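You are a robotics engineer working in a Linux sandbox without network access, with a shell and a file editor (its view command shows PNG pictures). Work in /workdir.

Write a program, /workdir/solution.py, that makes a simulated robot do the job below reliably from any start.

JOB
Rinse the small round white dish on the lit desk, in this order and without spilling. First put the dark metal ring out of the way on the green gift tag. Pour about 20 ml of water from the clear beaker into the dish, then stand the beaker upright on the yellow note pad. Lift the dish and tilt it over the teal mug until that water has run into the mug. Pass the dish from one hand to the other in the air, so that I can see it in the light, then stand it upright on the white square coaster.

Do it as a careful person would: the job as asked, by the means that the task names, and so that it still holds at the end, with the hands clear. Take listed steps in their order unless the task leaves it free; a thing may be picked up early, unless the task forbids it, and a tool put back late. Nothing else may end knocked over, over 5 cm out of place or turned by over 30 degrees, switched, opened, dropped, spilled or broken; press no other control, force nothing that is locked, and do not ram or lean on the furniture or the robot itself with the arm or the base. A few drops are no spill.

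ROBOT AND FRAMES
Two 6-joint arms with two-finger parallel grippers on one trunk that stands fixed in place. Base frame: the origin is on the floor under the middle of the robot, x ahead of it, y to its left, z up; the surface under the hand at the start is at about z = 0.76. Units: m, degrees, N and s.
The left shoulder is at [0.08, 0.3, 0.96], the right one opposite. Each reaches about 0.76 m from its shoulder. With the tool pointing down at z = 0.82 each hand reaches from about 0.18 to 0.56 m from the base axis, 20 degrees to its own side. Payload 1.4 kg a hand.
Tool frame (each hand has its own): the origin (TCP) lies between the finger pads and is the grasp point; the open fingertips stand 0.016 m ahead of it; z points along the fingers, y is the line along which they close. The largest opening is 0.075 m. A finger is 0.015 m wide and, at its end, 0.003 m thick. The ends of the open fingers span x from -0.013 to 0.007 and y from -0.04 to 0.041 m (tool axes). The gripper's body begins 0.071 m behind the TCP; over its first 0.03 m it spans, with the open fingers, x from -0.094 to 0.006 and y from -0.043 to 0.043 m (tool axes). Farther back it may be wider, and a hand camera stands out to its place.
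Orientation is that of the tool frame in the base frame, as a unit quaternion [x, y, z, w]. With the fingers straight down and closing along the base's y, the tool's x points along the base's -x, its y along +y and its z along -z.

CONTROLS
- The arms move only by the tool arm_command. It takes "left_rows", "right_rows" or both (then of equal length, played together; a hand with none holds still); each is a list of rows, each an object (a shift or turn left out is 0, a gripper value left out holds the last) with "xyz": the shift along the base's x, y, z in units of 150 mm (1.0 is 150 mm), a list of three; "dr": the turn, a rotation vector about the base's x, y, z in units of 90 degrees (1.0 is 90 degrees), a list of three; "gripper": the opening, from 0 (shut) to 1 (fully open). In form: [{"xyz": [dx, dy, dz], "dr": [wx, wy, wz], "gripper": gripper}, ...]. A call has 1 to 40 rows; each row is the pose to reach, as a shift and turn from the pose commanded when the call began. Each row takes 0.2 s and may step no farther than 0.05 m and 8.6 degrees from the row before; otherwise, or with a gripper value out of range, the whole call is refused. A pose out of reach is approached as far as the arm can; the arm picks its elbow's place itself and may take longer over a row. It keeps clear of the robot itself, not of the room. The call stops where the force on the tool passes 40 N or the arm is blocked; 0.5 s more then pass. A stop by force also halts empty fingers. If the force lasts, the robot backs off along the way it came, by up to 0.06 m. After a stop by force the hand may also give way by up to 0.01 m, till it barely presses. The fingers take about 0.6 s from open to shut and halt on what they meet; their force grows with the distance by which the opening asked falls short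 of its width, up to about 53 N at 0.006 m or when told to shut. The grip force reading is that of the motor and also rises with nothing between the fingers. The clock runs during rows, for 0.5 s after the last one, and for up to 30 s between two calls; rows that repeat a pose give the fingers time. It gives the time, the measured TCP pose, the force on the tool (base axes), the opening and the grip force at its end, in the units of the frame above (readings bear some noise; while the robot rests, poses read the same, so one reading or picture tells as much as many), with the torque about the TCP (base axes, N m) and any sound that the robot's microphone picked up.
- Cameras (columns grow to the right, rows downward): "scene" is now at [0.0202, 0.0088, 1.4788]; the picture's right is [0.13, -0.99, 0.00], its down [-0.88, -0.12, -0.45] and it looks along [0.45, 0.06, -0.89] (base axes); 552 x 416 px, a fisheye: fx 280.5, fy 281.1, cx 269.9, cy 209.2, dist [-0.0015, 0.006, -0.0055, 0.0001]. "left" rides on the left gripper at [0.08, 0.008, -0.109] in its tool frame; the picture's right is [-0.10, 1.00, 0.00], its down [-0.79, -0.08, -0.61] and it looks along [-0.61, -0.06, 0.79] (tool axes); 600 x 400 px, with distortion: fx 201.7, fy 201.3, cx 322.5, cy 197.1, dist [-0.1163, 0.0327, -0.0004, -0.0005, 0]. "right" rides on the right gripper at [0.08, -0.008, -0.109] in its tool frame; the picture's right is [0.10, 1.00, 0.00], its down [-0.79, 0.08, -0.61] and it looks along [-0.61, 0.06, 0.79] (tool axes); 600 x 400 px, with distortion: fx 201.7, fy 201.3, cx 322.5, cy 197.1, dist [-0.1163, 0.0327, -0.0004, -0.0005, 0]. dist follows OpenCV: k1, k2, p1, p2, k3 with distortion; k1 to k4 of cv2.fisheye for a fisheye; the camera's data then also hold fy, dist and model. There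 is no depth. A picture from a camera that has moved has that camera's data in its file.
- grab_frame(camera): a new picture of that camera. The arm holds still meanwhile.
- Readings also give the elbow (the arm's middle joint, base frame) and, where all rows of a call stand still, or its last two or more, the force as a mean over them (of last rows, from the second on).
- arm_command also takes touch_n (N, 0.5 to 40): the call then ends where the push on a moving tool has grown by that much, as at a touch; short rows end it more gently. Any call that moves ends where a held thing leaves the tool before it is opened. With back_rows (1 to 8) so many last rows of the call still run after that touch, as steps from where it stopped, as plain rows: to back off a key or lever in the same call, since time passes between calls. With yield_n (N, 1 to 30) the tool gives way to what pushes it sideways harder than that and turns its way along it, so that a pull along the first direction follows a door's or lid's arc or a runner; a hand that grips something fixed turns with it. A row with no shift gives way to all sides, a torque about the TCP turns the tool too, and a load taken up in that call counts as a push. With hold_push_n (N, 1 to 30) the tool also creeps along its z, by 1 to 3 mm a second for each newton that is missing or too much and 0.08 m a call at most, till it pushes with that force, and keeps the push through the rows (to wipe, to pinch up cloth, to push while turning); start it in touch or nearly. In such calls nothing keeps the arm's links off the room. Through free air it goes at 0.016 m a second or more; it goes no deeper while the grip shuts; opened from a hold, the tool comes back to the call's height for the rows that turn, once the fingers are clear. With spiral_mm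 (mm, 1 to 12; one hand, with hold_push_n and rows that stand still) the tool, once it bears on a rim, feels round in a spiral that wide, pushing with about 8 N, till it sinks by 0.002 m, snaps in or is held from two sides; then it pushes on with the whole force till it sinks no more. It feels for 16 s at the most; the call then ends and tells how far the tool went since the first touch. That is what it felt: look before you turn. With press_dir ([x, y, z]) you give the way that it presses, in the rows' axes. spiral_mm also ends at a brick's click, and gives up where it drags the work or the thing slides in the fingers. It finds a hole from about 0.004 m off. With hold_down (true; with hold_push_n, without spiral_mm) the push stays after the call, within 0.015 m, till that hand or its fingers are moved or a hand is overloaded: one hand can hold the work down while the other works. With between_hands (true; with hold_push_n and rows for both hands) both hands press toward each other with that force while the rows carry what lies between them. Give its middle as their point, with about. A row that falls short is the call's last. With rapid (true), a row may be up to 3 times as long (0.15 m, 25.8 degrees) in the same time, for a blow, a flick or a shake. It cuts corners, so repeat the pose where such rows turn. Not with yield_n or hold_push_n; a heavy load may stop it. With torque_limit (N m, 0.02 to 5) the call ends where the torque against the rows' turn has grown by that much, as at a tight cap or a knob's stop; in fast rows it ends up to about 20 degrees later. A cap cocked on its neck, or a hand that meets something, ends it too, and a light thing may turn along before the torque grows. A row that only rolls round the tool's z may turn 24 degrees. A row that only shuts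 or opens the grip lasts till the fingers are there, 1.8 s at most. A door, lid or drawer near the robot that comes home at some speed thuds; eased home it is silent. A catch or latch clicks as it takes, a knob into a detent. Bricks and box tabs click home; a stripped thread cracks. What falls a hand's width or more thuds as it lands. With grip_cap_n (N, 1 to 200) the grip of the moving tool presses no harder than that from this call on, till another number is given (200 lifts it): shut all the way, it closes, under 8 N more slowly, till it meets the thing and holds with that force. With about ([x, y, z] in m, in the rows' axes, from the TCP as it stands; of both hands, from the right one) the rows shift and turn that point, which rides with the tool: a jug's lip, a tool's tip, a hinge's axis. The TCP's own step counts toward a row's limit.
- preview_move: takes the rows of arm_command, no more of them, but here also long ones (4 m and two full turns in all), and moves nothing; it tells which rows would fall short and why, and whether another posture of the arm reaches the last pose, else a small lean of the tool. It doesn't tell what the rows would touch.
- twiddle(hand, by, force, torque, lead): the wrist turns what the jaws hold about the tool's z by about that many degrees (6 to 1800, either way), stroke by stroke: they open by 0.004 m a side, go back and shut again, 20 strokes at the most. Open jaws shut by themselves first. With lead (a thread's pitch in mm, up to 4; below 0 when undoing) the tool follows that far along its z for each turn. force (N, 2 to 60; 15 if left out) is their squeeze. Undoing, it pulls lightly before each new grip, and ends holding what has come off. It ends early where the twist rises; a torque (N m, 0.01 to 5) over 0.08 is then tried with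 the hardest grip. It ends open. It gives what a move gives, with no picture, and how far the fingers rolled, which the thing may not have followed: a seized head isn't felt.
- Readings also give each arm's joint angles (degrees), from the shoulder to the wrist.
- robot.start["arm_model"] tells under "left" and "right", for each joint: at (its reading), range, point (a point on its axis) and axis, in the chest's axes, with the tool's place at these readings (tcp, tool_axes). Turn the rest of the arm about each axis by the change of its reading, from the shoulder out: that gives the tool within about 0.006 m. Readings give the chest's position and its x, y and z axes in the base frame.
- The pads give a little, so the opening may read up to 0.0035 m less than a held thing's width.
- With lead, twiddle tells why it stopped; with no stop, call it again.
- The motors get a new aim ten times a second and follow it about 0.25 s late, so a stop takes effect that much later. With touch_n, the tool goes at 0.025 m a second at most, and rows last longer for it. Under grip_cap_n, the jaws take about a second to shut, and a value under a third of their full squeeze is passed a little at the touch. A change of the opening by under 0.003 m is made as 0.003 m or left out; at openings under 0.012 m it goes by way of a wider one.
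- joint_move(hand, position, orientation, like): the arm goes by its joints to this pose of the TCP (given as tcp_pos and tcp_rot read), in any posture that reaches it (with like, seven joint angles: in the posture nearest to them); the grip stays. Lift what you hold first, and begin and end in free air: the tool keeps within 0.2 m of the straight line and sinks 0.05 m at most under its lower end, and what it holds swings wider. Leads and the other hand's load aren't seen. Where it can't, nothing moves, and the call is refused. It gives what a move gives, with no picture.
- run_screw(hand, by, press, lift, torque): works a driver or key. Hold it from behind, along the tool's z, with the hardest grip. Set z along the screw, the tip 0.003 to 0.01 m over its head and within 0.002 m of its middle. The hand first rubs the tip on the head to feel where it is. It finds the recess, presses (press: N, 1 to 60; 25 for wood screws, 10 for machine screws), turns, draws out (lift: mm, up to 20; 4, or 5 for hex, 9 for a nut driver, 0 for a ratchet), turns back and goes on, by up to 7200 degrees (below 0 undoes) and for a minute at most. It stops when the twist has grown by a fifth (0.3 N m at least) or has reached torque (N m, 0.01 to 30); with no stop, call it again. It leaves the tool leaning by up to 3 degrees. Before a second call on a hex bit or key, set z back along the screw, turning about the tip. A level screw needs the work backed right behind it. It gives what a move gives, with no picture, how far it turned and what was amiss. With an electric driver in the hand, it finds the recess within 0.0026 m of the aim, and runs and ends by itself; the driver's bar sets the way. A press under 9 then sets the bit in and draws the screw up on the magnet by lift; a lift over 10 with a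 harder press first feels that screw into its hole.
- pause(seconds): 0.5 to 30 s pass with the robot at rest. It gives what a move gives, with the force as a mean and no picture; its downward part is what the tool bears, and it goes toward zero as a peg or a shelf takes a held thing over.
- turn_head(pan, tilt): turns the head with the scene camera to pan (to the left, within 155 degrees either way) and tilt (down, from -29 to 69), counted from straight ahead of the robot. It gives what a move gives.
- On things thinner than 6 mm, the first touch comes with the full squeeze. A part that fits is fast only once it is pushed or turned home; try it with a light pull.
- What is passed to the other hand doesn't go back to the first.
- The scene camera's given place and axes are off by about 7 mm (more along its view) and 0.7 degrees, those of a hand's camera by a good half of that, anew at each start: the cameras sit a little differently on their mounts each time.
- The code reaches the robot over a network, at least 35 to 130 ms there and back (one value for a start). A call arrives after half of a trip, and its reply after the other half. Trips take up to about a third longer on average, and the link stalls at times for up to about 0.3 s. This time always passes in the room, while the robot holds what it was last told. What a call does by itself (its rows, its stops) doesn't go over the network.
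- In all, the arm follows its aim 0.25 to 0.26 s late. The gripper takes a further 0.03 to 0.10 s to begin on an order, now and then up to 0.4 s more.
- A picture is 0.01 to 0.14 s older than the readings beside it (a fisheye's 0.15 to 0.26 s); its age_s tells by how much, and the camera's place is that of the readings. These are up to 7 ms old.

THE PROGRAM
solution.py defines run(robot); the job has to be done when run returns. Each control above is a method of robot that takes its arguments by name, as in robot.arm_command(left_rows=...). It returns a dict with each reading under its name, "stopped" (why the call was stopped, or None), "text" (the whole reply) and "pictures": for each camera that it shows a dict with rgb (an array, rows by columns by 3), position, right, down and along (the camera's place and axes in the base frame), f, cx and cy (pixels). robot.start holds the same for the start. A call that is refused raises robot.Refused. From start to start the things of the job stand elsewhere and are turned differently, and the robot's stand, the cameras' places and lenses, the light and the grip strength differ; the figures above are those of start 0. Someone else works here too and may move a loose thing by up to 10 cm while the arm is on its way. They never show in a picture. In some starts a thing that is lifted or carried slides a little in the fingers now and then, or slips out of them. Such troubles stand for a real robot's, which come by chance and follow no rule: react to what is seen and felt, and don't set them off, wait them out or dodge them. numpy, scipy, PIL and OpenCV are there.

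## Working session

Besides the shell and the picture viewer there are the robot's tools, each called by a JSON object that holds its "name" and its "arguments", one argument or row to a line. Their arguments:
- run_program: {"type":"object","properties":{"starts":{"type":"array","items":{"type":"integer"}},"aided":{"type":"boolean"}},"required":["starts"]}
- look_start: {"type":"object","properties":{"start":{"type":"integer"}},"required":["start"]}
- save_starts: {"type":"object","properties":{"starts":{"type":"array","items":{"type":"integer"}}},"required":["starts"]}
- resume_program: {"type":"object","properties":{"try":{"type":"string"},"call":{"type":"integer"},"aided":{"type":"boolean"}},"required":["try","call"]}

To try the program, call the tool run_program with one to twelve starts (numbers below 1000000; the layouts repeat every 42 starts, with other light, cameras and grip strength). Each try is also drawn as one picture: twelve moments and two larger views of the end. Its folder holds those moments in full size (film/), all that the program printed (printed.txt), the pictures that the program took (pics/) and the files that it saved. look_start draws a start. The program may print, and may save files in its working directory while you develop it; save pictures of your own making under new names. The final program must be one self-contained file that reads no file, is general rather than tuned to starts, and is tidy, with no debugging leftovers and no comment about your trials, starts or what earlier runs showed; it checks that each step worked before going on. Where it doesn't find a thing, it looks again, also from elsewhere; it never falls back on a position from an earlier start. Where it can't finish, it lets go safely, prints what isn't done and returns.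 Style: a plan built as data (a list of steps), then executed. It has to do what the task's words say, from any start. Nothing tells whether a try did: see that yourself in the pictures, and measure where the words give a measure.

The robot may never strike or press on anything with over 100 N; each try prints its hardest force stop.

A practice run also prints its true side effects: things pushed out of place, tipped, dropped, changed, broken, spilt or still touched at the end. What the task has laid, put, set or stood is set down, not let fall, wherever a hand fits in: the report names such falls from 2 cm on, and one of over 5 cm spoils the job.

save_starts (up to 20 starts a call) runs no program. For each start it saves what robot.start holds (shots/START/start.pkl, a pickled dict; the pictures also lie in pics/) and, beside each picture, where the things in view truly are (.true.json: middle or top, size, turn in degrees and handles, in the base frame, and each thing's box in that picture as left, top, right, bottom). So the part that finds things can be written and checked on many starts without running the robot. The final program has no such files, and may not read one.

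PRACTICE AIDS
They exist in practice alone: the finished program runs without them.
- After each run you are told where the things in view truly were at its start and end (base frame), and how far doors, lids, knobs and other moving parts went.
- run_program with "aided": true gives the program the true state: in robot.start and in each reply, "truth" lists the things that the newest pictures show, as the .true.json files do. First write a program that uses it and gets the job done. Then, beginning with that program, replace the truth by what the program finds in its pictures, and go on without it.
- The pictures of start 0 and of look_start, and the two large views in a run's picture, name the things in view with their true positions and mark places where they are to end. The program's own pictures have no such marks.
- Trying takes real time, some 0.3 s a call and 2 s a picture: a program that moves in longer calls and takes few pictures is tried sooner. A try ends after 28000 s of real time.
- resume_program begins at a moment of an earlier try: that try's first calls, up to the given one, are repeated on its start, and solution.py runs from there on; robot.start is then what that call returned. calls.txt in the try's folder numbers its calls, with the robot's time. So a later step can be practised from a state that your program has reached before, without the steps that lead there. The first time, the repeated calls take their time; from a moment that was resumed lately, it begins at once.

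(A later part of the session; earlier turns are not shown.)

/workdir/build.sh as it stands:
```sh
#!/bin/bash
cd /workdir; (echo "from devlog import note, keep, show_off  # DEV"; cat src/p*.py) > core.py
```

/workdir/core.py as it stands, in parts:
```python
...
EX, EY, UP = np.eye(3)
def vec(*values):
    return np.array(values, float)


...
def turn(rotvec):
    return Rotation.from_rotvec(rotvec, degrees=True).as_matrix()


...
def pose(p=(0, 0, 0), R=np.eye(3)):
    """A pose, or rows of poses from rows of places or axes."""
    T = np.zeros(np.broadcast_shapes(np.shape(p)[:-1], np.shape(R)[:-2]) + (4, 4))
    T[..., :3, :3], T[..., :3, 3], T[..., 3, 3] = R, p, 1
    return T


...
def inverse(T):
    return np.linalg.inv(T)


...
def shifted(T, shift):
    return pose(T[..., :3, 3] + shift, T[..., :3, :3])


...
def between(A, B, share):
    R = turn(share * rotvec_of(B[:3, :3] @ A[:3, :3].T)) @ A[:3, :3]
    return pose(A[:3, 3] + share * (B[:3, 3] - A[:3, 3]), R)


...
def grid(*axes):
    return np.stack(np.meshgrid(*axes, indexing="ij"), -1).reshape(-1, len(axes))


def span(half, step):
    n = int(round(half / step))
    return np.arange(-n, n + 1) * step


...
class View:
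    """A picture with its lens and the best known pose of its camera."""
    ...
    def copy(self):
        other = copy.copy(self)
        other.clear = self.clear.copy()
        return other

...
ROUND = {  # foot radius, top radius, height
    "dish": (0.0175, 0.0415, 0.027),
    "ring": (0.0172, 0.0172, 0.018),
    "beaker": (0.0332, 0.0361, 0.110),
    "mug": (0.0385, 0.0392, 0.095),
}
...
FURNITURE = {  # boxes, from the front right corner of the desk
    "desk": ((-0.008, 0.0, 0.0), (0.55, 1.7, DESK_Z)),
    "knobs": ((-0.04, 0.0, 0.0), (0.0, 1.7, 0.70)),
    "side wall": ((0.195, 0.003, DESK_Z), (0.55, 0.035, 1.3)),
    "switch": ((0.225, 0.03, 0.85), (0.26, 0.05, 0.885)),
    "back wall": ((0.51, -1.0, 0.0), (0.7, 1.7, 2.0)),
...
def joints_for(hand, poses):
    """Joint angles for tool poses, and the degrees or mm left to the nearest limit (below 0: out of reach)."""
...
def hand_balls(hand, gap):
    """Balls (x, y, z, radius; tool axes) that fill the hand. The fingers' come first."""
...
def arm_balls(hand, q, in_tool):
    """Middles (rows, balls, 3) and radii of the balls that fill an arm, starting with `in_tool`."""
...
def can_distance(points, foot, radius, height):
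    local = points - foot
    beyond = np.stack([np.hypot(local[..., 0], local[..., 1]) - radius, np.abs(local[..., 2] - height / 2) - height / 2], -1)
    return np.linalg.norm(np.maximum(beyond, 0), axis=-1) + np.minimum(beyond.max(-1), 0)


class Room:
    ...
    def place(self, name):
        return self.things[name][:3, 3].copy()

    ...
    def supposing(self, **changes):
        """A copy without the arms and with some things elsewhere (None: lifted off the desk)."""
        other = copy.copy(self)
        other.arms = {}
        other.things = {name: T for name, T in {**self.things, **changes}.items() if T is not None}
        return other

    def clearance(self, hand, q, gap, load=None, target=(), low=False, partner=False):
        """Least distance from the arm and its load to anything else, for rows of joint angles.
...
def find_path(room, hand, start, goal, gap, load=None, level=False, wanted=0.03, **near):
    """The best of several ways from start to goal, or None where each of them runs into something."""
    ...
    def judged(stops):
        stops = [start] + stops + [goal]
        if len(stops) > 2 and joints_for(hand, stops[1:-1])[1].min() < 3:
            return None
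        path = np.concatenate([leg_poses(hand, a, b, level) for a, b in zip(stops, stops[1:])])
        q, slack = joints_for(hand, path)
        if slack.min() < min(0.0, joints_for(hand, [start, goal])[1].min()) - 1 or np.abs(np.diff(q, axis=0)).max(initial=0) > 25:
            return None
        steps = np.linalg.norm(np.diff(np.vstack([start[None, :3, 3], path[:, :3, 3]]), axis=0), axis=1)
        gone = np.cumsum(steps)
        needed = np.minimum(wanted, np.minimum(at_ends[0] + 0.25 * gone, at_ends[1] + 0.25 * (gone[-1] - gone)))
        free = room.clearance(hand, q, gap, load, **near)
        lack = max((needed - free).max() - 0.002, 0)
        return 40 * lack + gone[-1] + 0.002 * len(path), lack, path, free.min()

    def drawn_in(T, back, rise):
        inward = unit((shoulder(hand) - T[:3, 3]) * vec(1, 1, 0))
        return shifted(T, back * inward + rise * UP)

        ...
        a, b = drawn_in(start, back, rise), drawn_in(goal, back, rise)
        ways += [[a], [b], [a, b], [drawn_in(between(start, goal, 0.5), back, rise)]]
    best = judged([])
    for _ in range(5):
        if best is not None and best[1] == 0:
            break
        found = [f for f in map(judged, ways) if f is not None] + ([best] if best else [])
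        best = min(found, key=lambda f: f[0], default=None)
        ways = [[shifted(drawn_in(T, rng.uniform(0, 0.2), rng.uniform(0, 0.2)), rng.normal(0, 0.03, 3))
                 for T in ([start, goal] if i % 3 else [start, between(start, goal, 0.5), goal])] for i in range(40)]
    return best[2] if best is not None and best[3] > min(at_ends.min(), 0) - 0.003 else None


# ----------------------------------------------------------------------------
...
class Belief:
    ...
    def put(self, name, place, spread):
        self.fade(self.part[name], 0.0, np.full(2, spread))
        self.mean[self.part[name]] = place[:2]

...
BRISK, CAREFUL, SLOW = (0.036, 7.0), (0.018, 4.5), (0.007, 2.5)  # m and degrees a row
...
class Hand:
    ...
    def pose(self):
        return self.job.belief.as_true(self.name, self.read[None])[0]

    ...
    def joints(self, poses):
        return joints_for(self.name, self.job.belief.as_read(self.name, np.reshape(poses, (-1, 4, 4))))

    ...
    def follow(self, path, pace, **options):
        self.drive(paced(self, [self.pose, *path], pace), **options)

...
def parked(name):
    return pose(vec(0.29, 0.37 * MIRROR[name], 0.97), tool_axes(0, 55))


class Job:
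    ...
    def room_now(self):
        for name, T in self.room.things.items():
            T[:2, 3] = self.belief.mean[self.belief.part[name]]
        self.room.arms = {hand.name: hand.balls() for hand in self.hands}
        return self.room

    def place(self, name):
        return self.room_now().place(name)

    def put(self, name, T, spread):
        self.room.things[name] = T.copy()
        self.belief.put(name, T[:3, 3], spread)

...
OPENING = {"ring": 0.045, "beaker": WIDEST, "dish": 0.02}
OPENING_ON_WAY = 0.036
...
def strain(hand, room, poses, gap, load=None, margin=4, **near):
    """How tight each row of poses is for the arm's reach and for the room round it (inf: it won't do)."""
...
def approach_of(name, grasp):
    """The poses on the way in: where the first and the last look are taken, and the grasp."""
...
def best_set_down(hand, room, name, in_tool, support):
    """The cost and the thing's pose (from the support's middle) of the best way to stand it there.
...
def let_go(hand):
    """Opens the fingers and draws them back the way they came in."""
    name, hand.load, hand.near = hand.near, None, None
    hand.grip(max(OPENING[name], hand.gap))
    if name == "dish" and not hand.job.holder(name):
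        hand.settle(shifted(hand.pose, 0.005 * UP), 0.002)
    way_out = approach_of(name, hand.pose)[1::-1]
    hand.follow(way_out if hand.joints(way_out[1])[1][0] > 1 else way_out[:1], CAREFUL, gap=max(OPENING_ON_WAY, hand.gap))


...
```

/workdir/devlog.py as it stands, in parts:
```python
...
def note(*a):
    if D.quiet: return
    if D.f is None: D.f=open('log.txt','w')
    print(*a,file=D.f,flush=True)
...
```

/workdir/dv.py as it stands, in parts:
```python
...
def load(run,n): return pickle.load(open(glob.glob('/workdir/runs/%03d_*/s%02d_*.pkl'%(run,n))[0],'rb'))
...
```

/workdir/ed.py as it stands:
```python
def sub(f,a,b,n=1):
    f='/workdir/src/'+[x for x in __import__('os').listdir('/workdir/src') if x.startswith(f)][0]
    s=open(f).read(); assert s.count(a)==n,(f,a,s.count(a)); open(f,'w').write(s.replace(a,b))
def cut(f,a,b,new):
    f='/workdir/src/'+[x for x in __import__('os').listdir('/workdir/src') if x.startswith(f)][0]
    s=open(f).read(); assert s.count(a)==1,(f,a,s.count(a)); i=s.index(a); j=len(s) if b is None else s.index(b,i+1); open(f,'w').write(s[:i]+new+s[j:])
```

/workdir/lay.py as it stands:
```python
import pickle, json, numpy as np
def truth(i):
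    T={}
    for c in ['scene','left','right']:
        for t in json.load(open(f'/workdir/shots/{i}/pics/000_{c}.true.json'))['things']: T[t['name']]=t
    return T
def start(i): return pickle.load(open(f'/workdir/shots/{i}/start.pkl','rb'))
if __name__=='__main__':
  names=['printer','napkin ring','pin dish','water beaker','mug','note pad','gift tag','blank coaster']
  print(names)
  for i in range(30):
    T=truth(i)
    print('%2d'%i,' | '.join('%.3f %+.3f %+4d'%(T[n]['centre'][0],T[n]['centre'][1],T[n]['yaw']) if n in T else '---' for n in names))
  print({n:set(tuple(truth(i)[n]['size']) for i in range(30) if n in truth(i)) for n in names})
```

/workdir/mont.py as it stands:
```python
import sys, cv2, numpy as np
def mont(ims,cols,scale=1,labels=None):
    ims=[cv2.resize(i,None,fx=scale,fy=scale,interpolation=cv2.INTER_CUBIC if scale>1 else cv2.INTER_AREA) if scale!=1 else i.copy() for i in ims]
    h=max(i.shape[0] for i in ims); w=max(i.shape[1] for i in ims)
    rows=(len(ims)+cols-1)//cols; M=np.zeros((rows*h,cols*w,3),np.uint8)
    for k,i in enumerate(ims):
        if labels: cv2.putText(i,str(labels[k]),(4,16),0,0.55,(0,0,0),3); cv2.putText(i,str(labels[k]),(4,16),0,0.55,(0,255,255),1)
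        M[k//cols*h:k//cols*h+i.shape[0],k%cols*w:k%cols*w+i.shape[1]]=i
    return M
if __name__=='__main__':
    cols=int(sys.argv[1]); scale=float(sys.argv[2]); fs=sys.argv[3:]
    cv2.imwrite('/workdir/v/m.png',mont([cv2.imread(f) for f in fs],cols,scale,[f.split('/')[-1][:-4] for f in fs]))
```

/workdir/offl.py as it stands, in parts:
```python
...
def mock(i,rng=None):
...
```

```bash
cd /workdir && cat > t50.py <<'EOF'
from dv import *
import pickle, core
job=pickle.load(open('runs/048_start33/state_3.pkl','rb'))
d=json.load(open('runs/047_start33/pics/055_left.json')); d['rgb']=cv2.imread('runs/047_start33/pics/055_left.png')[:,:,::-1].copy(); v=View(d)
h=job.left
read=v.pose@inverse(h.given_mount)
job.readings['left_tcp_pos']=read[:3,3]; job.readings['left_tcp_rot']=Rotation.from_matrix(read[:3,:3]).as_quat(); job.readings['left_finger_gap']=.045
print(read[:3,3],h.pose[:3,3],joints_for('left',[read,h.pose]))
room=job.room_now()
for dz in (0,.003,.006,.01):
  for dx in (0,.003,.006):
    st=shifted(h.pose,vec(dx,0,dz))
    p=find_path(room,'left',st,parked('left'),.045)
    q,s=joints_for('left',[st,parked('left')])
    print(dx,dz,None if p is None else len(p),q[0].round(1),s.round(1),room.clearance('left',q,.045).round(4), None if p is None else room.clearance('left',joints_for('left',p)[0],.045).min().round(4))
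EOF
python t50.py
```

```text
[0.6688 0.0505 0.8622] [0.6683 0.0494 0.8658] (array([[ 26.2567,  62.8347,  48.822 ,  18.6933, 110.6051,  18.3086],
       [ 25.7343,  59.8888,  54.9301,  13.247 , 108.6621,  20.8241]]), array([18.822 , 24.9301]))
0 0 None [ 25.7  59.9  54.9  13.2 108.7  20.8] [24.9 31. ] [-0.0021  0.0412] None
0.003 0 None [ 25.6  60.8  53.2  14.  108.6  20.7] [23.2 31. ] [0.0002 0.0412] None
0.006 0 46 [ 25.5  61.7  51.5  14.9 108.5  20.7] [21.5 31. ] [0.0026 0.0412] -0.0016
0 0.003 46 [ 25.7  59.7  54.6  13.8 108.7  20.8] [24.6 31. ] [-0.0021  0.0412] -0.0049
0.003 0.003 46 [ 25.6  60.6  52.9  14.6 108.6  20.7] [22.9 31. ] [0.0002 0.0412] -0.0028
0.006 0.003 46 [ 25.5  61.5  51.1  15.4 108.5  20.7] [21.1 31. ] [0.0026 0.0412] -0.0007
0 0.006 46 [ 25.7  59.5  54.2  14.3 108.7  20.8] [24.2 31. ] [-0.0021  0.0412] -0.0033
0.003 0.006 46 [ 25.6  60.4  52.5  15.1 108.6  20.7] [22.5 31. ] [0.0002 0.0412] -0.0014
0.006 0.006 46 [ 25.5  61.4  50.7  15.9 108.5  20.7] [20.7 31. ] [0.0026 0.0412] 0.0006
0 0.01 46 [ 25.7  59.3  53.8  15.  108.7  20.8] [23.8 31. ] [-0.0017  0.0412] -0.0006
0.003 0.01 46 [ 25.6  60.2  52.   15.8 108.6  20.7] [22. 31.] [0.0006 0.0412] 0.001
0.006 0.01 46 [ 25.5  61.2  50.2  16.7 108.5  20.7] [20.2 31. ] [0.0029 0.0412] 0.0029
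```

```bash
cd /workdir && sed -n 1,200p src/p8*.py
```

```text
# ----------------------------------------------------------------------------
# Choosing grips. A grip is the tool's pose in the frame of the thing, for a hand heading along x.
# ----------------------------------------------------------------------------

OPENING = {"ring": 0.045, "beaker": WIDEST, "dish": 0.02}
OPENING_ON_WAY = 0.036
LEANS = {  # by how much and toward which side (0: toward the hand) a thing may lean as it is set down
    "ring": [(0, 0), (7, 180), *itertools.product((7, 14, 21), (-50, 0, 50))],
    "beaker": [(0, 0)],
    "dish": [(0, 0), *itertools.product((8, 16, 24), range(0, 360, 60))],
}
BEAKER_GRIPS = (  # pitch, height and cost
    (28, 0.055, 0.0), (28, 0.065, 0.3), (33, 0.055, 0.2), (33, 0.065, 0.5), (38, 0.065, 1.0), (24, 0.065, 2.0), (20, 0.075, 4.0),
)
FINGERTIP = vec(0.006, 0, 0.016)
DISH_SLOPE = 48.4
EMPTYING_TILT = 88


def strain(hand, room, poses, gap, load=None, margin=4, **near):
    """How tight each row of poses is for the arm's reach and for the room round it (inf: it won't do)."""
    poses = np.reshape(poses, (len(poses), -1, 4, 4))
    cost = np.full(len(poses), np.inf)
    rough = np.flatnonzero(joints_for(hand.name, poses)[1].reshape(len(poses), -1).min(1) > -10)
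    for rows in np.array_split(rough, len(rough) * poses.shape[1] // 1500 + 1):
        if len(rows):
            slack = hand.joints(poses[rows])[1].reshape(len(rows), -1).min(1)
            free = room.clearance(hand.name, joints_for(hand.name, poses[rows])[0], gap, load, **near).reshape(len(rows), -1).min(1)
            tightness = 6 * np.exp(-np.abs(slack) / margin) + 10 * np.exp(-np.abs(free) / 0.007)
            cost[rows] = np.where((slack > 0.5) & (free > 0.001), tightness, np.inf)
    return cost + 1.5 * np.sin(poses[:, -1, :3].reshape(len(poses), -1) @ room.whim) ** 2


def least(costs, what):
    if not np.isfinite(costs).any():
        raise Setback(f"there is no room to {what}")
    return int(np.argmin(costs))


def facing(hand, place):
    return heading_of(place - shoulder(hand.name))


def ring_grip(pitch, in_dish):
    R = tool_axes(0, pitch)
    return pose(vec(-0.002 if in_dish else 0.004, 0, 0.008) - R @ FINGERTIP, R)


def beaker_grip(pitch, height):
    return pose(vec(0.002, 0, height), tool_axes(0, pitch))


def dish_grip(slant, flip):
    """A pinch on the wall. `flip` is the side of the camera, and `slant` lowers the hand toward that side."""
    _, top, height = ROUND["dish"]
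    R = tool_axes(0, DISH_SLOPE, 90 * flip) @ about(EY, -slant)
    on_wall = vec(0.0012 - top, 0, height) + 0.007 * tool_axes(0, DISH_SLOPE)[:, 2]
    return pose(on_wall - R @ vec(0.00014 * slant - 0.008, 0, 0.006), R)


def viewpoint(hand, room, target, swing, pitch, roll):
    """A free pose from which the hand's camera has the target in sight."""
    tries = grid(swing + span(20, 10), pitch + span(10, 10), (0.05, 0.09, 0.13), (0.11, 0.14, 0.17, 0.2))
    headings = facing(hand, target) + tries[:, 0]
    poses = pose(target - tries[:, 2:3] * heading_vec(headings) + tries[:, 3:] * UP, tool_axes(headings, tries[:, 1], roll))
    costs = 3 * strain(hand, room, poses, WIDEST) + np.abs(tries - (swing, pitch, 0.05, 0.11)) @ (0.02, 0.02, 4, 6)
    return poses[least(costs, "look")]


def approach_of(name, grasp):
    """The poses on the way in: where the first and the last look are taken, and the grasp."""
    if name == "ring":
        backs = (0.075 * UP - 0.02 * grasp[..., :3, 2], 0.025 * UP)
    elif name == "beaker":
        level = unit(grasp[..., :3, 2] * vec(1, 1, 0))
        backs = (0.02 * UP - 0.085 * level, 0.005 * UP - 0.055 * level)
    else:
        backs = (0.05 * UP - 0.04 * grasp[..., :3, 2], -0.03 * grasp[..., :3, 2])
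    return np.stack([shifted(grasp, back) for back in backs] + [grasp], -3)


def astride(way_in):
    """The pose on the way in at which the fingertips have just passed the dish's rim."""
    return between(way_in[1], way_in[2], 0.7)


def best_pick(hand, room, name, grip):
    """The cost and the heading of the best way to take a thing with this grip."""
    place = room.place(name)
    swings = span(75, 5)
    headings = facing(hand, place) + swings - heading_of(grip[:3, 2])
    poses = approach_of(name, pose(place, about(UP, headings)) @ grip)
    costs = strain(hand, room, poses, OPENING[name], target=(name, "dish") if name == "ring" else (name,), low=True) + (swings / 50) ** 2
    return costs.min(), headings[costs.argmin()]


def spots_on(room, support, name):
    """Places on a flat support for the thing, and what each costs. At the outermost it juts out a little."""
    spare = np.maximum(spare_room(name, support) - 0.003, 0.001)
    jut = 0.006 + room.leeway
    offsets = grid(*[np.r_[np.linspace(-s, s, 9 if s > 0.02 else 3), -s - jut, s + jut] for s in spare], [0])
    costs = (np.linalg.norm(offsets, axis=1) / 0.016) ** 2 + 4 * (np.abs(offsets[:, :2]) > spare + 0.001).sum(1)
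    return carry(room.things[support], offsets + FLAT[support][2] * UP), costs


def best_set_down(hand, room, name, in_tool, support):
    """The cost and the thing's pose (from the support's middle) of the best way to stand it there.

    Where the reach is short, the thing may come down on the edge of its foot.
    """
    places, off_middle = spots_on(room, support, name)
    grip, leans = inverse(in_tool), np.array(LEANS[name], float)
    spots, swings, ways = grid(np.arange(len(places)), span(48, 6), np.arange(len(leans))).T
    edges = -ROUND[name][0] * heading_vec(leans[:, 1])
    leaning = pose(edges, turn(leans[:, :1] * heading_vec(leans[:, 1] - 90))) @ pose(-edges) @ pose(R=about(UP, -heading_of(grip[:3, 2])))
    things = pose(places[spots], about(UP, facing(hand, places.mean(0)) + swings)) @ leaning[ways]
    costs, best = off_middle[spots] + (swings / 50) ** 2 + (leans[ways, 0] / 7) ** 2, (np.inf, 0)
    for rows in np.array_split(np.argsort(costs), len(costs) // 200 + 1):
        if costs[rows[0]] < best[0]:
            poses = np.stack([shifted(things[rows] @ grip, rise * UP) for rise in (0, 0.035)], 1)
            totals = costs[rows] + strain(hand, room, poses, OPENING[name], (name, in_tool), target=(support,), low=True)
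            best = min(best, (totals.min(), rows[totals.argmin()]))
    return best[0], shifted(things[best[1]], -room.place(support))


def best_free_place(hand, room):
    """A pose on the bare desk for the hand's load, near where it is now."""
    name, in_tool = hand.load
    grip = inverse(in_tool)
    tries = grid(np.arange(0.05, 0.2, 0.03), np.arange(0.05, 0.42, 0.03), span(40, 20))
    places = room.corner + np.c_[tries[:, :2], np.full(len(tries), DESK_Z)]
    poses = pose(places, about(UP, facing(hand, hand.pose[:3, 3]) + tries[:, 2] - heading_of(grip[:3, 2]))) @ grip
    costs = strain(hand, room, poses, OPENING[name], hand.load, low=True) + 5 * np.linalg.norm(places - hand.held[:3, 3], axis=1)
    for flat in FLAT.keys() & room.things.keys():
        costs += 5 * (np.linalg.norm(places - room.place(flat), axis=1) < 0.09)
    return poses[least(costs, f"put the {name} down")] @ in_tool


def first(option):
    return option[0]


def best_of(options, what):
    """Of rows that begin with a cost, the rest of the cheapest."""
    return options[least([first(option) for option in options], what)][1:]


def plan_ring(job):
    room, options = job.room_now().supposing(), []
    for hand, pitch in itertools.product(job.hands, (39, 42, 46, 52)):
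        grip = ring_grip(pitch, room.ring_in_dish())
        pick, heading = best_pick(hand, room, "ring", grip)
        put, _ = best_set_down(hand, room.supposing(ring=None), "ring", inverse(grip), "tag")
        options.append((pick + 1.5 * put + ((pitch - 48) / 12) ** 2, hand, pose(R=about(UP, heading)) @ grip))
        note("plan ring", hand.name, pitch, "%.2f %.2f" % (pick, put), heading)  # DEV
    return best_of(options, "take the ring to the tag")


def plan_beaker(job):
    """The left hand is liked better, as it doesn't see the glass against the white printer."""
    room, options = job.room_now().supposing(), []
    lifted = room.supposing(beaker=None)
    for hand, (pitch, height, cost) in itertools.product(job.hands, BEAKER_GRIPS):
        grip = beaker_grip(pitch, height)
        pick, heading = best_pick(hand, room, "beaker", grip)
        if np.isfinite(pick):
            put, _ = best_set_down(hand, lifted, "beaker", inverse(grip), "pad")
            pour = best_pour(hand, lifted, grip)[0]
            cost += pick + put + pour + 0.5 * (hand is job.right)
            options.append((cost, hand, pose(R=about(UP, heading)) @ grip))
            note("plan beaker", hand.name, pitch, height, "%.2f %.2f %.2f" % (pick, put, pour), heading)  # DEV
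    return best_of(options, "take the beaker to the dish and the pad")


def plan_dish(job):
    """The hand that lifts the dish has to reach the mug, and the other one the coaster."""
    room, options = job.room_now().supposing(), []
    lifted = room.supposing(dish=None)
    for hand, slant, flip in itertools.product(job.hands, (0, 20, 40), (1, -1)):
        cost, heading = best_pick(hand, room, "dish", dish_grip(slant, flip))
        grip = pose(R=about(UP, heading)) @ dish_grip(slant, flip)
        if job.passed_to:
            cost += best_set_down(hand, lifted, "dish", inverse(grip), "coaster")[0] if job.passed_to is hand else np.inf
        elif not job.emptied:
            cost += best_emptying(hand, lifted, grip, heading_of(grip[:3, 2]))[0]
        options.append((cost + (slant / 30) ** 2, hand, grip))
        note("plan dish", hand.name, slant, flip, "%.2f" % options[-1][0], heading)  # DEV
    if not job.passed_to:
        grips = {hand: last_grips(job.other(hand), lifted) for hand in job.hands}
        best = (np.inf,)
        for cost, hand, grip in sorted(options, key=first):
            if cost + grips[hand][0][0] < best[0]:
                best = min(best, (cost + best_passing(hand, lifted, grip, grips[hand])[0], hand, grip), key=first)
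        options = [best]
    note("plan dish total %.2f" % min(o[0] for o in options))  # DEV
    return best_of(options, "take the dish")
```

```bash
cd /workdir && cat >> t50.py <<'EOF'
st=h.pose
q=joints_for('left',[st])[0]
for name in list(room.things):
    r=room.supposing(**{name:None}); print(name, r.clearance('left',q,.045).round(4))
import core
for f in list(FURNITURE):
    keep_=core.FURNITURE.pop(f); print(f, room.clearance('left',q,.045).round(4)); core.FURNITURE[f]=keep_
m,r=arm_balls('left',q,hand_balls('left',.045))
d=can_distance(m,room.place('beaker'),*ROUND['beaker'][1:])-r
i=d[0].argsort()[:4]; print(i,m[0,i],r[i],d[0,i],room.place('beaker'),ROUND['beaker'])
EOF
python t50.py | tail -32; sed -n 260,520p src/p9*.py; cat src/pa_run.py
```

```text
0.003 0.003 46 [ 25.6  60.6  52.9  14.6 108.6  20.7] [22.9 31. ] [0.0002 0.0412] -0.0028
0.006 0.003 46 [ 25.5  61.5  51.1  15.4 108.5  20.7] [21.1 31. ] [0.0026 0.0412] -0.0007
0 0.006 46 [ 25.7  59.5  54.2  14.3 108.7  20.8] [24.2 31. ] [-0.0021  0.0412] -0.0033
0.003 0.006 46 [ 25.6  60.4  52.5  15.1 108.6  20.7] [22.5 31. ] [0.0002 0.0412] -0.0014
0.006 0.006 46 [ 25.5  61.4  50.7  15.9 108.5  20.7] [20.7 31. ] [0.0026 0.0412] 0.0006
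0 0.01 46 [ 25.7  59.3  53.8  15.  108.7  20.8] [23.8 31. ] [-0.0017  0.0412] -0.0006
0.003 0.01 46 [ 25.6  60.2  52.   15.8 108.6  20.7] [22. 31.] [0.0006 0.0412] 0.001
0.006 0.01 46 [ 25.5  61.2  50.2  16.7 108.5  20.7] [20.2 31. ] [0.0029 0.0412] 0.0029
mug [-0.0021]
dish [-0.0021]
beaker [0.0401]
pad [-0.0021]
tag [-0.0021]
coaster [-0.0021]
ring [-0.0021]
desk [-0.0021]
knobs [-0.0021]
side wall [-0.0021]
switch [-0.0021]
back wall [-0.0021]
hutch [-0.0021]
printer [-0.0021]
tray [-0.0021]
sheet [-0.0021]
screen [-0.0021]
side table [-0.0021]
office things [-0.0021]
files [-0.0021]
[34 33 32 31] [[0.5216 0.0536 0.8639]
 [0.5254 0.0486 0.8952]
 [0.54   0.0509 0.9153]
 [0.5575 0.0537 0.9395]] [0.021 0.013 0.013 0.013] [-0.0021  0.0225  0.0445  0.0724] [0.4795 0.089  0.76  ] (0.0332, 0.0361, 0.11)
        dip = dip_tilts(job.beaker_fill - poured, portion) + trim
        note("PULSE brim %.1f tilt now %.1f" % (brim, angle_between(hand.held[:3, 2], UP)), (dip - brim).round(1))  # DEV
        hand.drive(tilted([brim, *dip, dip[-1] - 8, brim - 9, brim - 13]), learn=0)
        hand.follow(tilted(np.linspace(brim - 13, 10, 8)), CAREFUL)
        waterlines.clear()
        before, poured = poured, measure()
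        trim += np.clip((portion - (poured - before)) / 6, -1.5, 1.5)
        note("POURED %.1f trim %.1f" % (poured, trim))  # DEV


def empty_dish(job):
    hand = holding(job, "dish")
    job.survey()
    way = best_of([best_emptying(hand, job.room_now(), inverse(hand.load[1]), heading_of(hand.pose[:3, 2]))], "tilt the dish over the mug")
    note("emptying", way, heading_of(-inverse(hand.load[1])[:3, 3]))  # DEV

    def tilted(tilts):
        return over_mug(hand, job.room_now(), *way, np.asarray(tilts, float)) @ inverse(hand.load[1])

    hand.go(shifted(tilted(0), 0.02 * UP), CAREFUL, level=True)
    sight(hand, "mug")
    hand.line(tilted(0), SLOW)
    sight(hand, "mug", may_hide=True)
    hand.settle(tilted(0), 0.003)
    hand.follow(tilted(np.linspace(0, EMPTYING_TILT, 19)), CAREFUL)
    job.call("pause", seconds=2.5)
    hand.follow(tilted(np.linspace(EMPTYING_TILT, 0, 15)), BRISK)
    hand.look()
    if pool(hand.view, hand.held) > 5 and not job.attempt:
        raise Setback("there is still water in the dish")
    job.emptied = True


def pass_dish(job):
    if job.passed_to:
        return
    giver = holding(job, "dish")
    taker = job.other(giver)
    job.survey()
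    room = job.room_now().supposing()
    held_out, grip = best_of([best_passing(giver, room, inverse(giver.load[1]), last_grips(taker, room))], "pass the dish")
    way = held_out @ giver.load[1]
    giver.go(held_out, CAREFUL, level=True)
    giver.look()
    giver.settle(way @ inverse(giver.load[1]), 0.003)
    dish, weights = giver.held, [0.25]  # of the giver's own reading, and then of each sighting

    def way_in():
        return dish @ approach_of("dish", grip)

    taker.go(way_in()[0], gap=OPENING_ON_WAY)
    taker.near = "dish"
    for stop in (0, 1):
        taker.settle(way_in()[stop], 0.004, 1)
        taker.look()
        reach = 0.009 / np.sqrt(sum(weights))  # a fit farther off has taken in something white behind the dish
        found, score, _ = taker.find("dish", dish, reach, 0.6 * reach)
        if score >= GLIMPSED and np.linalg.norm(difference(dish, found)[0]) < 1.3 * reach:
            weights.append(min(score / 0.7, 1) ** 2)
            dish = between(dish, found, weights[-1] / sum(weights))
    if not giver.grips("dish"):
        raise Setback(f"the dish has left the {giver.name} hand")
    if len(weights) == 1 and job.attempt < 3:
        raise Setback(f"the {taker.name} camera doesn't show the dish")
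    taker.settle(way_in()[1], 0.002, 1)
    taker.line(way_in()[2], SLOW, learn=0)
    taker.settle(way_in()[2], 0.003, 1, learn=0)
    taker.close_on("dish", dish, grip)
    giver.load, job.passed_to = None, taker
    let_go(giver)
    taker.look()
    park(giver)


def check_places(job):
    """Takes a last look with the hands clear, and puts right what doesn't stand where it should."""
    for hand in job.hands:
        stand_back(hand)
    job.survey()
    for name in SUPPORTS:
        set_down(job, name)


def give_up(job):
    """Stands whatever is held on a free place of the desk, and takes the hands away."""
    for hand in sorted(job.hands, key=lambda hand: bool(hand.load)):
        stand_back(hand)
        if hand.load:
            put_aside(hand)


# ----------------------------------------------------------------------------
# The plan
# ----------------------------------------------------------------------------

PLAN = [
    ("find the things on the desk", find_everything, ()),
    ("set the left hand right by its camera", calibrate, ("left",)),
    ("set the right hand right by its camera", calibrate, ("right",)),
    ("put the ring on the gift tag", set_down, ("ring",)),
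    ("pour 20 ml into the dish", pour, (20,)),
    ("stand the beaker on the note pad", set_down, ("beaker",)),
    ("empty the dish into the mug", empty_dish, ()),
    ("pass the dish to the other hand", pass_dish, ()),
    ("stand the dish on the coaster", set_down, ("dish",)),
    ("check that everything stands in its place", check_places, ()),
]
ATTEMPTS, NEW_GRIP_AT = 7, 4


def carry_out(job, what, action, arguments):
    """Does a step. After a setback it draws the hands back, looks afresh and tries again."""
    for job.attempt in range(ATTEMPTS):
        job.room.whim = (job.attempt > 1) * np.random.default_rng(job.attempt).normal(0, np.tile((1.5, 1.5, 1.5, 15), 3))
        job.room.leeway = 0.005 * min(job.attempt // 2, 2)
        try:
            if job.attempt and action is not give_up:
                for hand in sorted(job.hands, key=lambda hand: bool(hand.load)):
                    stand_back(hand)
                    if hand.load and job.attempt == NEW_GRIP_AT:
                        put_aside(hand)
                find_everything(job)
            action(job, *arguments)
            return True
        except (Setback, job.robot.Refused, LookupError, ValueError) as setback:  # a blank picture can fail a fit
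            print(f"Setback in '{what}': {setback}.")
            note("SETBACK", what, setback)  # DEV
    return False


def run(robot):
    job = Job(robot)
    for index, step in enumerate(PLAN):
        if not carry_out(job, *step):
            if job.room.corner is not None:
                carry_out(job, "let go safely", give_up, ())
            print("Not done: " + "; ".join(what for what, _, _ in PLAN[index:]) + ".")
            return
    print("The job is done.")
```

```bash
cd /workdir && cp -r src src_047 && cat t46.py && cat offl.py && grep -n "def shifted" -A8 src/p1*.py && grep -n "def grid" -A6 src/p1*.py && grep -n "def span" -A6 src/p1*.py
```

```text
from t35 import *
L=[]; core.note=lambda *a:L.append(a)
part=int(sys.argv[1]); rng=np.random.default_rng(7+part)
def old_emptying(hand, room, grip, tool_heading):
    tries = grid(span(90, 15), span(80, 20))
    sides = heading_of(-grip[:3, 3]) + tries[:, 1]
    headings = tool_heading + tries[:, 0] + sides - heading_of(grip[:3, 2])
    poses = np.array([over_mug(hand, room, h, 0, s, vec(0, 30, 55, 75, EMPTYING_TILT)) for h, s in zip(headings, sides)]) @ grip
    costs = strain(hand, room, poses, 0.004, ("dish", inverse(grip)), target=("mug",))
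    costs += (tries[:, 0] / 90) ** 2 + (tries[:, 1] / 120) ** 2
    return costs.min(),tries[costs.argmin()]
def jog(g,s=.003,a=3.5):
    return pose(rng.normal(0,s,3),turn(rng.normal(0,a,3)))@g
cs=[(i,mock(i).place('mug')) for i in range(30)]+cases(1,3)
for i,p in cs[part::2]:
    j=staged(i,p)
    for h in j.hands: j.belief.mean[j.belief.part[h.name]][20:22]=rng.normal(0,.009,2)
    t=time.time()
    try: h,g=plan_dish(j)
    except Setback: print(i,'PLAN FAIL'); continue
    t=time.time()-t
    room=j.room_now().supposing(dish=None); th=heading_of(g[:3,2]); o=[];n=[];sd=[]
    for k in range(6):
        gg=jog(g); o.append(old_emptying(h,room,gg,th)[0]); c,hd,tw,s=best_emptying(h,room,gg,th); n.append(c); sd.append(tw)
    ps=[];dn=[]
    lg=last_grips(j.other(h),room)
    for k in range(2):
        c,_,tg=best_passing(h,room,jog(g),lg); ps.append(c)
        if tg is not None: dn+= [best_set_down(j.other(h),room,'dish',inverse(jog(tg)),'coaster')[0] for _ in range(2)]
    print('%2d %-5s %.0fs old %5.1f new %5.1f sides %s pass %5.1f down %5.1f'%(i,h.name,t,max(o),max(n),np.round(sd).astype(int).tolist(),max(ps),max(dn,default=np.inf)),flush=True)
from dv import *
import devlog, time
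from types import SimpleNamespace as NS
def mock(i,rng=None):
    s=start(i); T=truth(i); job=Job(NS(start=s)); D=tpose(T['pin dish'])[:3,3]; job.room.corner=D-[.073,.228,.76]; job.room.corner[2]=0
    job.readings=dict(s)
    for h in job.hands: setpose(job,h,parked(h.name))
    for n in THINGS:
        P=tpose(T[NAMES[n]])
        if n=='mug': P[:3,3]=carry(P,[-.019,0,0]); job.room.handle=T['mug']['yaw']
        if n in ROUND: P=pose(P[:3,3])
        job.put(n,P,.002)
    return job
def setpose(job,h,P):
    P=job.belief.as_read(h.name,P[None])[0]; job.readings[h.name+'_tcp_pos']=P[:3,3]; job.readings[h.name+'_tcp_rot']=Rotation.from_matrix(P[:3,:3]).as_quat()
if __name__=='__main__':
  for i in range(30):
    job=mock(i); L=[]; core.note=lambda *a:L.append(a); t=time.time(); out='%2d'%i
    for pl,n,sup in((plan_ring,'ring','tag'),(plan_beaker,'beaker','pad')):
        try:
            h,g=pl(job); c,th=best_set_down(h,job.room_now().supposing(**{n:None}),n,inverse(g),sup); g0=pose(R=about(UP,-heading_of(g[:3,2])))@g
            out+=' | %s %-5s pitch %2.0f z %.3f head %4.0f pick %.2f put %.2f off %4.1f head %4.0f'%(n,h.name,-np.degrees(np.arcsin(g[2,2])),g[2,3],heading_of(g[:3,2]),best_pick(h,job.room,n,g0)[0],c,np.hypot(*th[:2,3])*1000,heading_of((th@g)[:3,2]))
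            job.put(n,pose(job.place(sup)+th[:3,3]),.002)
        except Setback as e: out+=' | '+str(e)
    print(out,'%.1fs'%(time.time()-t))
70:def shifted(T, shift):
71-    return pose(T[..., :3, 3] + shift, T[..., :3, :3])
72-
73-
74-def turned_about(T, point, rotvec):
75-    R = turn(rotvec)
76-    return pose(point + R @ (T[:3, 3] - point), R @ T[:3, :3])
77-
78-
99:def grid(*axes):
100-    return np.stack(np.meshgrid(*axes, indexing="ij"), -1).reshape(-1, len(axes))
101-
102-
103-def span(half, step):
104-    n = int(round(half / step))
105-    return np.arange(-n, n + 1) * step
103:def span(half, step):
104-    n = int(round(half / step))
105-    return np.arange(-n, n + 1) * step
```

```bash
cd /workdir && cp core.py core_047.py && cat > e70.py <<'EOF'
from ed import *
sub('p4','''        lack = max((needed - free).max() - 0.002, 0)
        return 40 * lack + gone[-1] + 0.002 * len(path), lack, path, free.min()
''','''        lack = max((needed - free).max() - 0.002, 0)
        graze = max(min(at_ends.min(), 0) - free.min(), 0)
        if graze > 0.003 + room.leeway / 2:
            return None
        return 40 * lack + 200 * graze + gone[-1] + 0.002 * len(path), lack, path
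''')
sub('p4','''        ways = [[shifted(drawn_in(T, rng.uniform(0, 0.2), rng.uniform(0, 0.2)), rng.normal(0, 0.03, 3))
                 for T in ([start, goal] if i % 3 else [start, between(start, goal, 0.5), goal])] for i in range(40)]
    return best[2] if best is not None and best[3] > min(at_ends.min(), 0) - 0.003 else None''',
'''        ways = [[shifted(drawn_in(T, rng.uniform(0, 0.2), rng.uniform(0, 0.2)), rng.normal(0, 0.03, 3))
                 for T in ([start, goal] if i % 3 else [start, between(start, goal, 0.5), goal])] for i in range(40)]
        if at_ends[0] < 0.01:  # out of a tight place, a short step up or aside may have to come first
            ways += [[shifted(start, rng.normal(0.04 * UP, 0.015)), *way] for way in ways[:20]]
    return None if best is None else best[2]''')
sub('p9','''    """Opens the fingers and draws them back the way they came in."""''','''    """Opens the fingers and draws them back the way they came in, veering from whatever stands close behind."""''')
sub('p9','''    way_out = approach_of(name, hand.pose)[1::-1]
    hand.follow(way_out if hand.joints(way_out[1])[1][0] > 1 else way_out[:1], CAREFUL, gap=max(OPENING_ON_WAY, hand.gap))
''','''    far, close, _ = approach_of(name, hand.pose)
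    gap, veers = max(OPENING_ON_WAY, hand.gap), grid(span(0.016, 0.016), span(0.016, 0.016), (0, 0.02))
    costs = strain(hand, hand.job.room_now(), shifted(far, veers), gap) + 60 * np.linalg.norm(veers, axis=1)
    note("way out", veers[costs.argmin()], costs.min(), costs[8])  # DEV
    hand.follow([close, shifted(far, veers[costs.argmin()])] if np.isfinite(costs).any() else [close], CAREFUL, gap=gap)
''')
EOF
python e70.py && ./build.sh && python t50.py | head -16
cat > t51.py <<'EOF'
from offl import *
import core_047 as old
rng=np.random.default_rng(int(sys.argv[1])); core.note=old.note=lambda *a:None
def jog(g,s=.003,a=1.5): return pose(rng.normal(0,s,3)*vec(1,1,.6),turn(rng.normal(0,a,3)))@g
for i in range(int(sys.argv[1]),30,2):
    job=mock(i); out='%2d'%i
    for pl,n,sup in((plan_ring,'ring','tag'),(plan_beaker,'beaker','pad')):
        h,g=pl(job); room=job.room_now().supposing(**{n:None}); c,th=best_set_down(h,room,n,inverse(g),sup)
        job.put(n,pose(job.place(sup)+th[:3,3]),.002); P0=shifted(th,job.place(sup))@g; res=[]
        for k in range(3):
            P=P0@jog(pose()); far,close,_=approach_of(n,P); gap=max(.036,OPENING[n]); room=job.room_now()
            veers=grid(span(0.016, 0.016), span(0.016, 0.016), (0, 0.02)); costs=strain(h,room,shifted(far,veers),gap)+60*np.linalg.norm(veers,axis=1)
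            new=shifted(far,veers[costs.argmin()]) if np.isfinite(costs).any() else close
            cl=lambda T:room.clearance(h.name,joints_for(h.name,T)[0],gap)[0]*1000
            po=old.find_path(room,h.name,far,parked(h.name),gap); t=time.time(); pn=find_path(room,h.name,new,parked(h.name),gap); t=time.time()-t
            mn=lambda p:np.nan if p is None else room.clearance(h.name,joints_for(h.name,p)[0],gap).min()*1000
            res.append('%3.0f/%3.0f>%3.0f/%3.0f%s'%(cl(far),mn(po),cl(new),mn(pn),'*' if costs.argmin()!=8 else ' '))
        out+=' | %s %s '%(n,h.name[0])+' '.join(res)
    print(out,flush=True)
EOF
(python t51.py 0 > o0.txt 2>&1 & python t51.py 1 > o1.txt 2>&1; wait); sort -n o0.txt o1.txt
```

```text
[0.6688 0.0505 0.8622] [0.6683 0.0494 0.8658] (array([[ 26.2567,  62.8347,  48.822 ,  18.6933, 110.6051,  18.3086],
       [ 25.7343,  59.8888,  54.9301,  13.247 , 108.6621,  20.8241]]), array([18.822 , 24.9301]))
0 0 72 [ 25.7  59.9  54.9  13.2 108.7  20.8] [24.9 31. ] [-0.0021  0.0412] 0.0
0.003 0 73 [ 25.6  60.8  53.2  14.  108.6  20.7] [23.2 31. ] [0.0002 0.0412] 0.0021
0.006 0 74 [ 25.5  61.7  51.5  14.9 108.5  20.7] [21.5 31. ] [0.0026 0.0412] 0.0042
0 0.003 72 [ 25.7  59.7  54.6  13.8 108.7  20.8] [24.6 31. ] [-0.0021  0.0412] 0.0007
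0.003 0.003 73 [ 25.6  60.6  52.9  14.6 108.6  20.7] [22.9 31. ] [0.0002 0.0412] 0.0027
0.006 0.003 74 [ 25.5  61.5  51.1  15.4 108.5  20.7] [21.1 31. ] [0.0026 0.0412] 0.0048
0 0.006 66 [ 25.7  59.5  54.2  14.3 108.7  20.8] [24.2 31. ] [-0.0021  0.0412] -0.001
0.003 0.006 73 [ 25.6  60.4  52.5  15.1 108.6  20.7] [22.5 31. ] [0.0002 0.0412] 0.0038
0.006 0.006 46 [ 25.5  61.4  50.7  15.9 108.5  20.7] [20.7 31. ] [0.0026 0.0412] 0.0006
0 0.01 46 [ 25.7  59.3  53.8  15.  108.7  20.8] [23.8 31. ] [-0.0017  0.0412] -0.0006
0.003 0.01 46 [ 25.6  60.2  52.   15.8 108.6  20.7] [22. 31.] [0.0006 0.0412] 0.001
0.006 0.01 46 [ 25.5  61.2  50.2  16.7 108.5  20.7] [20.2 31. ] [0.0029 0.0412] 0.0029
mug [-0.0021]
dish [-0.0021]
                                  ^^^
                                  ^^^
    rng=np.random.default_rng(int(sys.argv[1])); core.note=old.note=lambda *a:None
    rng=np.random.default_rng(int(sys.argv[1])); core.note=old.note=lambda *a:None
  File "/workdir/t51.py", line 3, in <module>
  File "/workdir/t51.py", line 3, in <module>
NameError: name 'sys' is not defined. Did you forget to import 'sys'?
NameError: name 'sys' is not defined. Did you forget to import 'sys'?
Traceback (most recent call last):
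Traceback (most recent call last):
```

```bash
cd /workdir && sed -i '1a import sys' t51.py && (python t51.py 0 > o0.txt 2>&1 & python t51.py 1 > o1.txt 2>&1; wait); sort -n o0.txt o1.txt
```

```text
 0 | ring l  15/ 18> 15/ 18   11/ 12> 25/ 25*  21/ 23> 21/ 23  | beaker l  38/ 35> 38/ 35   40/ 36> 40/ 36   37/ 34> 37/ 34 
 1 | ring l  20/ 21> 20/ 21   19/ 19> 19/ 19   20/ 20> 20/ 20  | beaker l  36/ 37> 36/ 37   32/ 37> 32/ 37   40/ 41> 40/ 41 
 2 | ring r  70/ 41> 70/ 41   74/ 41> 74/ 41   66/ 41> 66/ 41  | beaker l  35/ 32> 35/ 32   34/ 32> 34/ 32   38/ 34> 38/ 34 
 3 | ring r  46/ 41> 46/ 41   50/ 41> 50/ 41   52/ 41> 52/ 41  | beaker l  37/ 30> 37/ 30   40/ 32> 40/ 32   40/ 34> 40/ 34 
 4 | ring l  21/ 22> 21/ 22   21/ 22> 21/ 22   19/ 21> 19/ 21  | beaker l  37/ 37> 37/ 37   39/ 41> 39/ 41   35/ 37> 35/ 37 
 5 | ring l  27/ 27> 27/ 27   25/ 26> 25/ 26   28/ 28> 28/ 28  | beaker l  38/ 36> 38/ 36   40/ 38> 40/ 38   35/ 32> 35/ 32 
 6 | ring r  78/ 41> 78/ 41   77/ 41> 77/ 41   78/ 41> 78/ 41  | beaker r  37/ 37> 37/ 37   37/ 39> 37/ 39   33/ 35> 33/ 35 
 7 | ring l  30/ 29> 30/ 29   31/ 28> 31/ 28   34/ 32> 34/ 32  | beaker l  38/ 35> 38/ 35   38/ 35> 38/ 35   39/ 37> 39/ 37 
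 8 | ring l  29/ 29> 29/ 29   29/ 29> 29/ 29   33/ 33> 33/ 33  | beaker l  35/ 31> 35/ 31   38/ 28> 38/ 28   41/ 30> 41/ 30 
 9 | ring r  37/ 29> 37/ 29   33/ 29> 33/ 29   44/ 28> 44/ 28  | beaker l  36/ 34> 36/ 34   38/ 34> 38/ 34   37/ 34> 37/ 34 
10 | ring l  21/ 22> 21/ 22   14/ 16> 25/ 26*  14/ 16> 28/ 28* | beaker l  39/ 34> 39/ 34   37/ 36> 37/ 36   37/ 32> 37/ 32 
11 | ring l  38/ 29> 38/ 29   40/ 29> 40/ 29   47/ 35> 47/ 35  | beaker l  35/ 34> 35/ 34   39/ 36> 39/ 36   39/ 35> 39/ 35 
12 | ring r  71/ 33> 71/ 33   72/ 27> 72/ 27   82/ 26> 82/ 26  | beaker l  38/ 34> 38/ 34   38/ 35> 38/ 35   35/ 32> 35/ 32 
13 | ring l  59/ 41> 59/ 41   58/ 29> 58/ 29   64/ 41> 64/ 41  | beaker l  40/ 33> 40/ 33   38/ 30> 38/ 30   36/ 29> 36/ 29 
14 | ring r  57/ 41> 57/ 41   61/ 41> 61/ 41   57/ 41> 57/ 41  | beaker l  42/ 41> 42/ 41   40/ 41> 40/ 41   42/ 41> 42/ 41 
15 | ring r  58/ 30> 58/ 30   54/ 28> 54/ 28   63/ 30> 63/ 30  | beaker l  40/ 36> 40/ 36   42/ 36> 42/ 36   38/ 32> 38/ 32 
16 | ring r  44/ 41> 44/ 41   37/ 39> 37/ 39   38/ 39> 38/ 39  | beaker l  38/ 31> 38/ 31   37/ 30> 37/ 30   36/ 28> 36/ 28 
17 | ring r  54/ 41> 54/ 41   54/ 41> 54/ 41   47/ 41> 47/ 41  | beaker l  39/ 33> 39/ 33   37/ 30> 37/ 30   35/ 34> 35/ 34 
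18 | ring r  33/ 29> 33/ 29   34/ 25> 34/ 25   29/ 28> 29/ 28  | beaker l  41/ 32> 41/ 32   41/ 36> 41/ 36   40/ 35> 40/ 35 
19 | ring r  35/ 38> 35/ 38   33/ 36> 33/ 36   35/ 39> 35/ 39  | beaker l  36/ 30> 36/ 30   37/ 30> 37/ 30   38/ 31> 38/ 31 
20 | ring l  21/ 22> 21/ 22   23/ 24> 23/ 24   22/ 24> 22/ 24  | beaker l  39/ 35> 39/ 35   38/ 35> 38/ 35   39/ 36> 39/ 36 
21 | ring l  42/ 41> 42/ 41   51/ 41> 51/ 41   47/ 41> 47/ 41  | beaker l  37/ 35> 37/ 35   37/ 34> 37/ 34   37/ 34> 37/ 34 
22 | ring l  47/ 41> 47/ 41   40/ 41> 40/ 41   49/ 41> 49/ 41  | beaker l  24/ 34> 24/ 34   29/ 30> 29/ 30   27/ 32> 27/ 32 
23 | ring l  30/ 31> 30/ 31   27/ 28> 27/ 28   34/ 36> 34/ 36  | beaker l  34/ 32> 34/ 32   38/ 35> 38/ 35   39/ 37> 39/ 37 
24 | ring l  20/ 23> 20/ 23   23/ 25> 23/ 25   20/ 23> 20/ 23  | beaker l  37/ 38> 37/ 38   35/ 36> 35/ 36   34/ 35> 34/ 35 
25 | ring l  23/ 23> 23/ 23   32/ 32> 32/ 32   24/ 25> 24/ 25  | beaker l  39/ 35> 39/ 35   36/ 34> 36/ 34   40/ 36> 40/ 36 
26 | ring r  44/ 41> 44/ 41   39/ 32> 39/ 32   44/ 41> 44/ 41  | beaker l  35/ 28> 35/ 28   35/ 29> 35/ 29   34/ 33> 34/ 33 
27 | ring r  59/ 41> 59/ 41   60/ 41> 60/ 41   62/ 41> 62/ 41  | beaker l  38/ 37> 38/ 37   38/ 30> 38/ 30   40/ 39> 40/ 39 
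28 | ring l  29/ 28> 29/ 28   29/ 29> 29/ 29   25/ 27> 25/ 27  | beaker l  36/ 34> 36/ 34   36/ 34> 36/ 34   41/ 29> 41/ 29 
29 | ring r  62/ 41> 62/ 41   47/ 41> 47/ 41   52/ 41> 52/ 41  | beaker l  32/ 30> 32/ 30   35/ 38> 35/ 38   36/ 38> 36/ 38 
```

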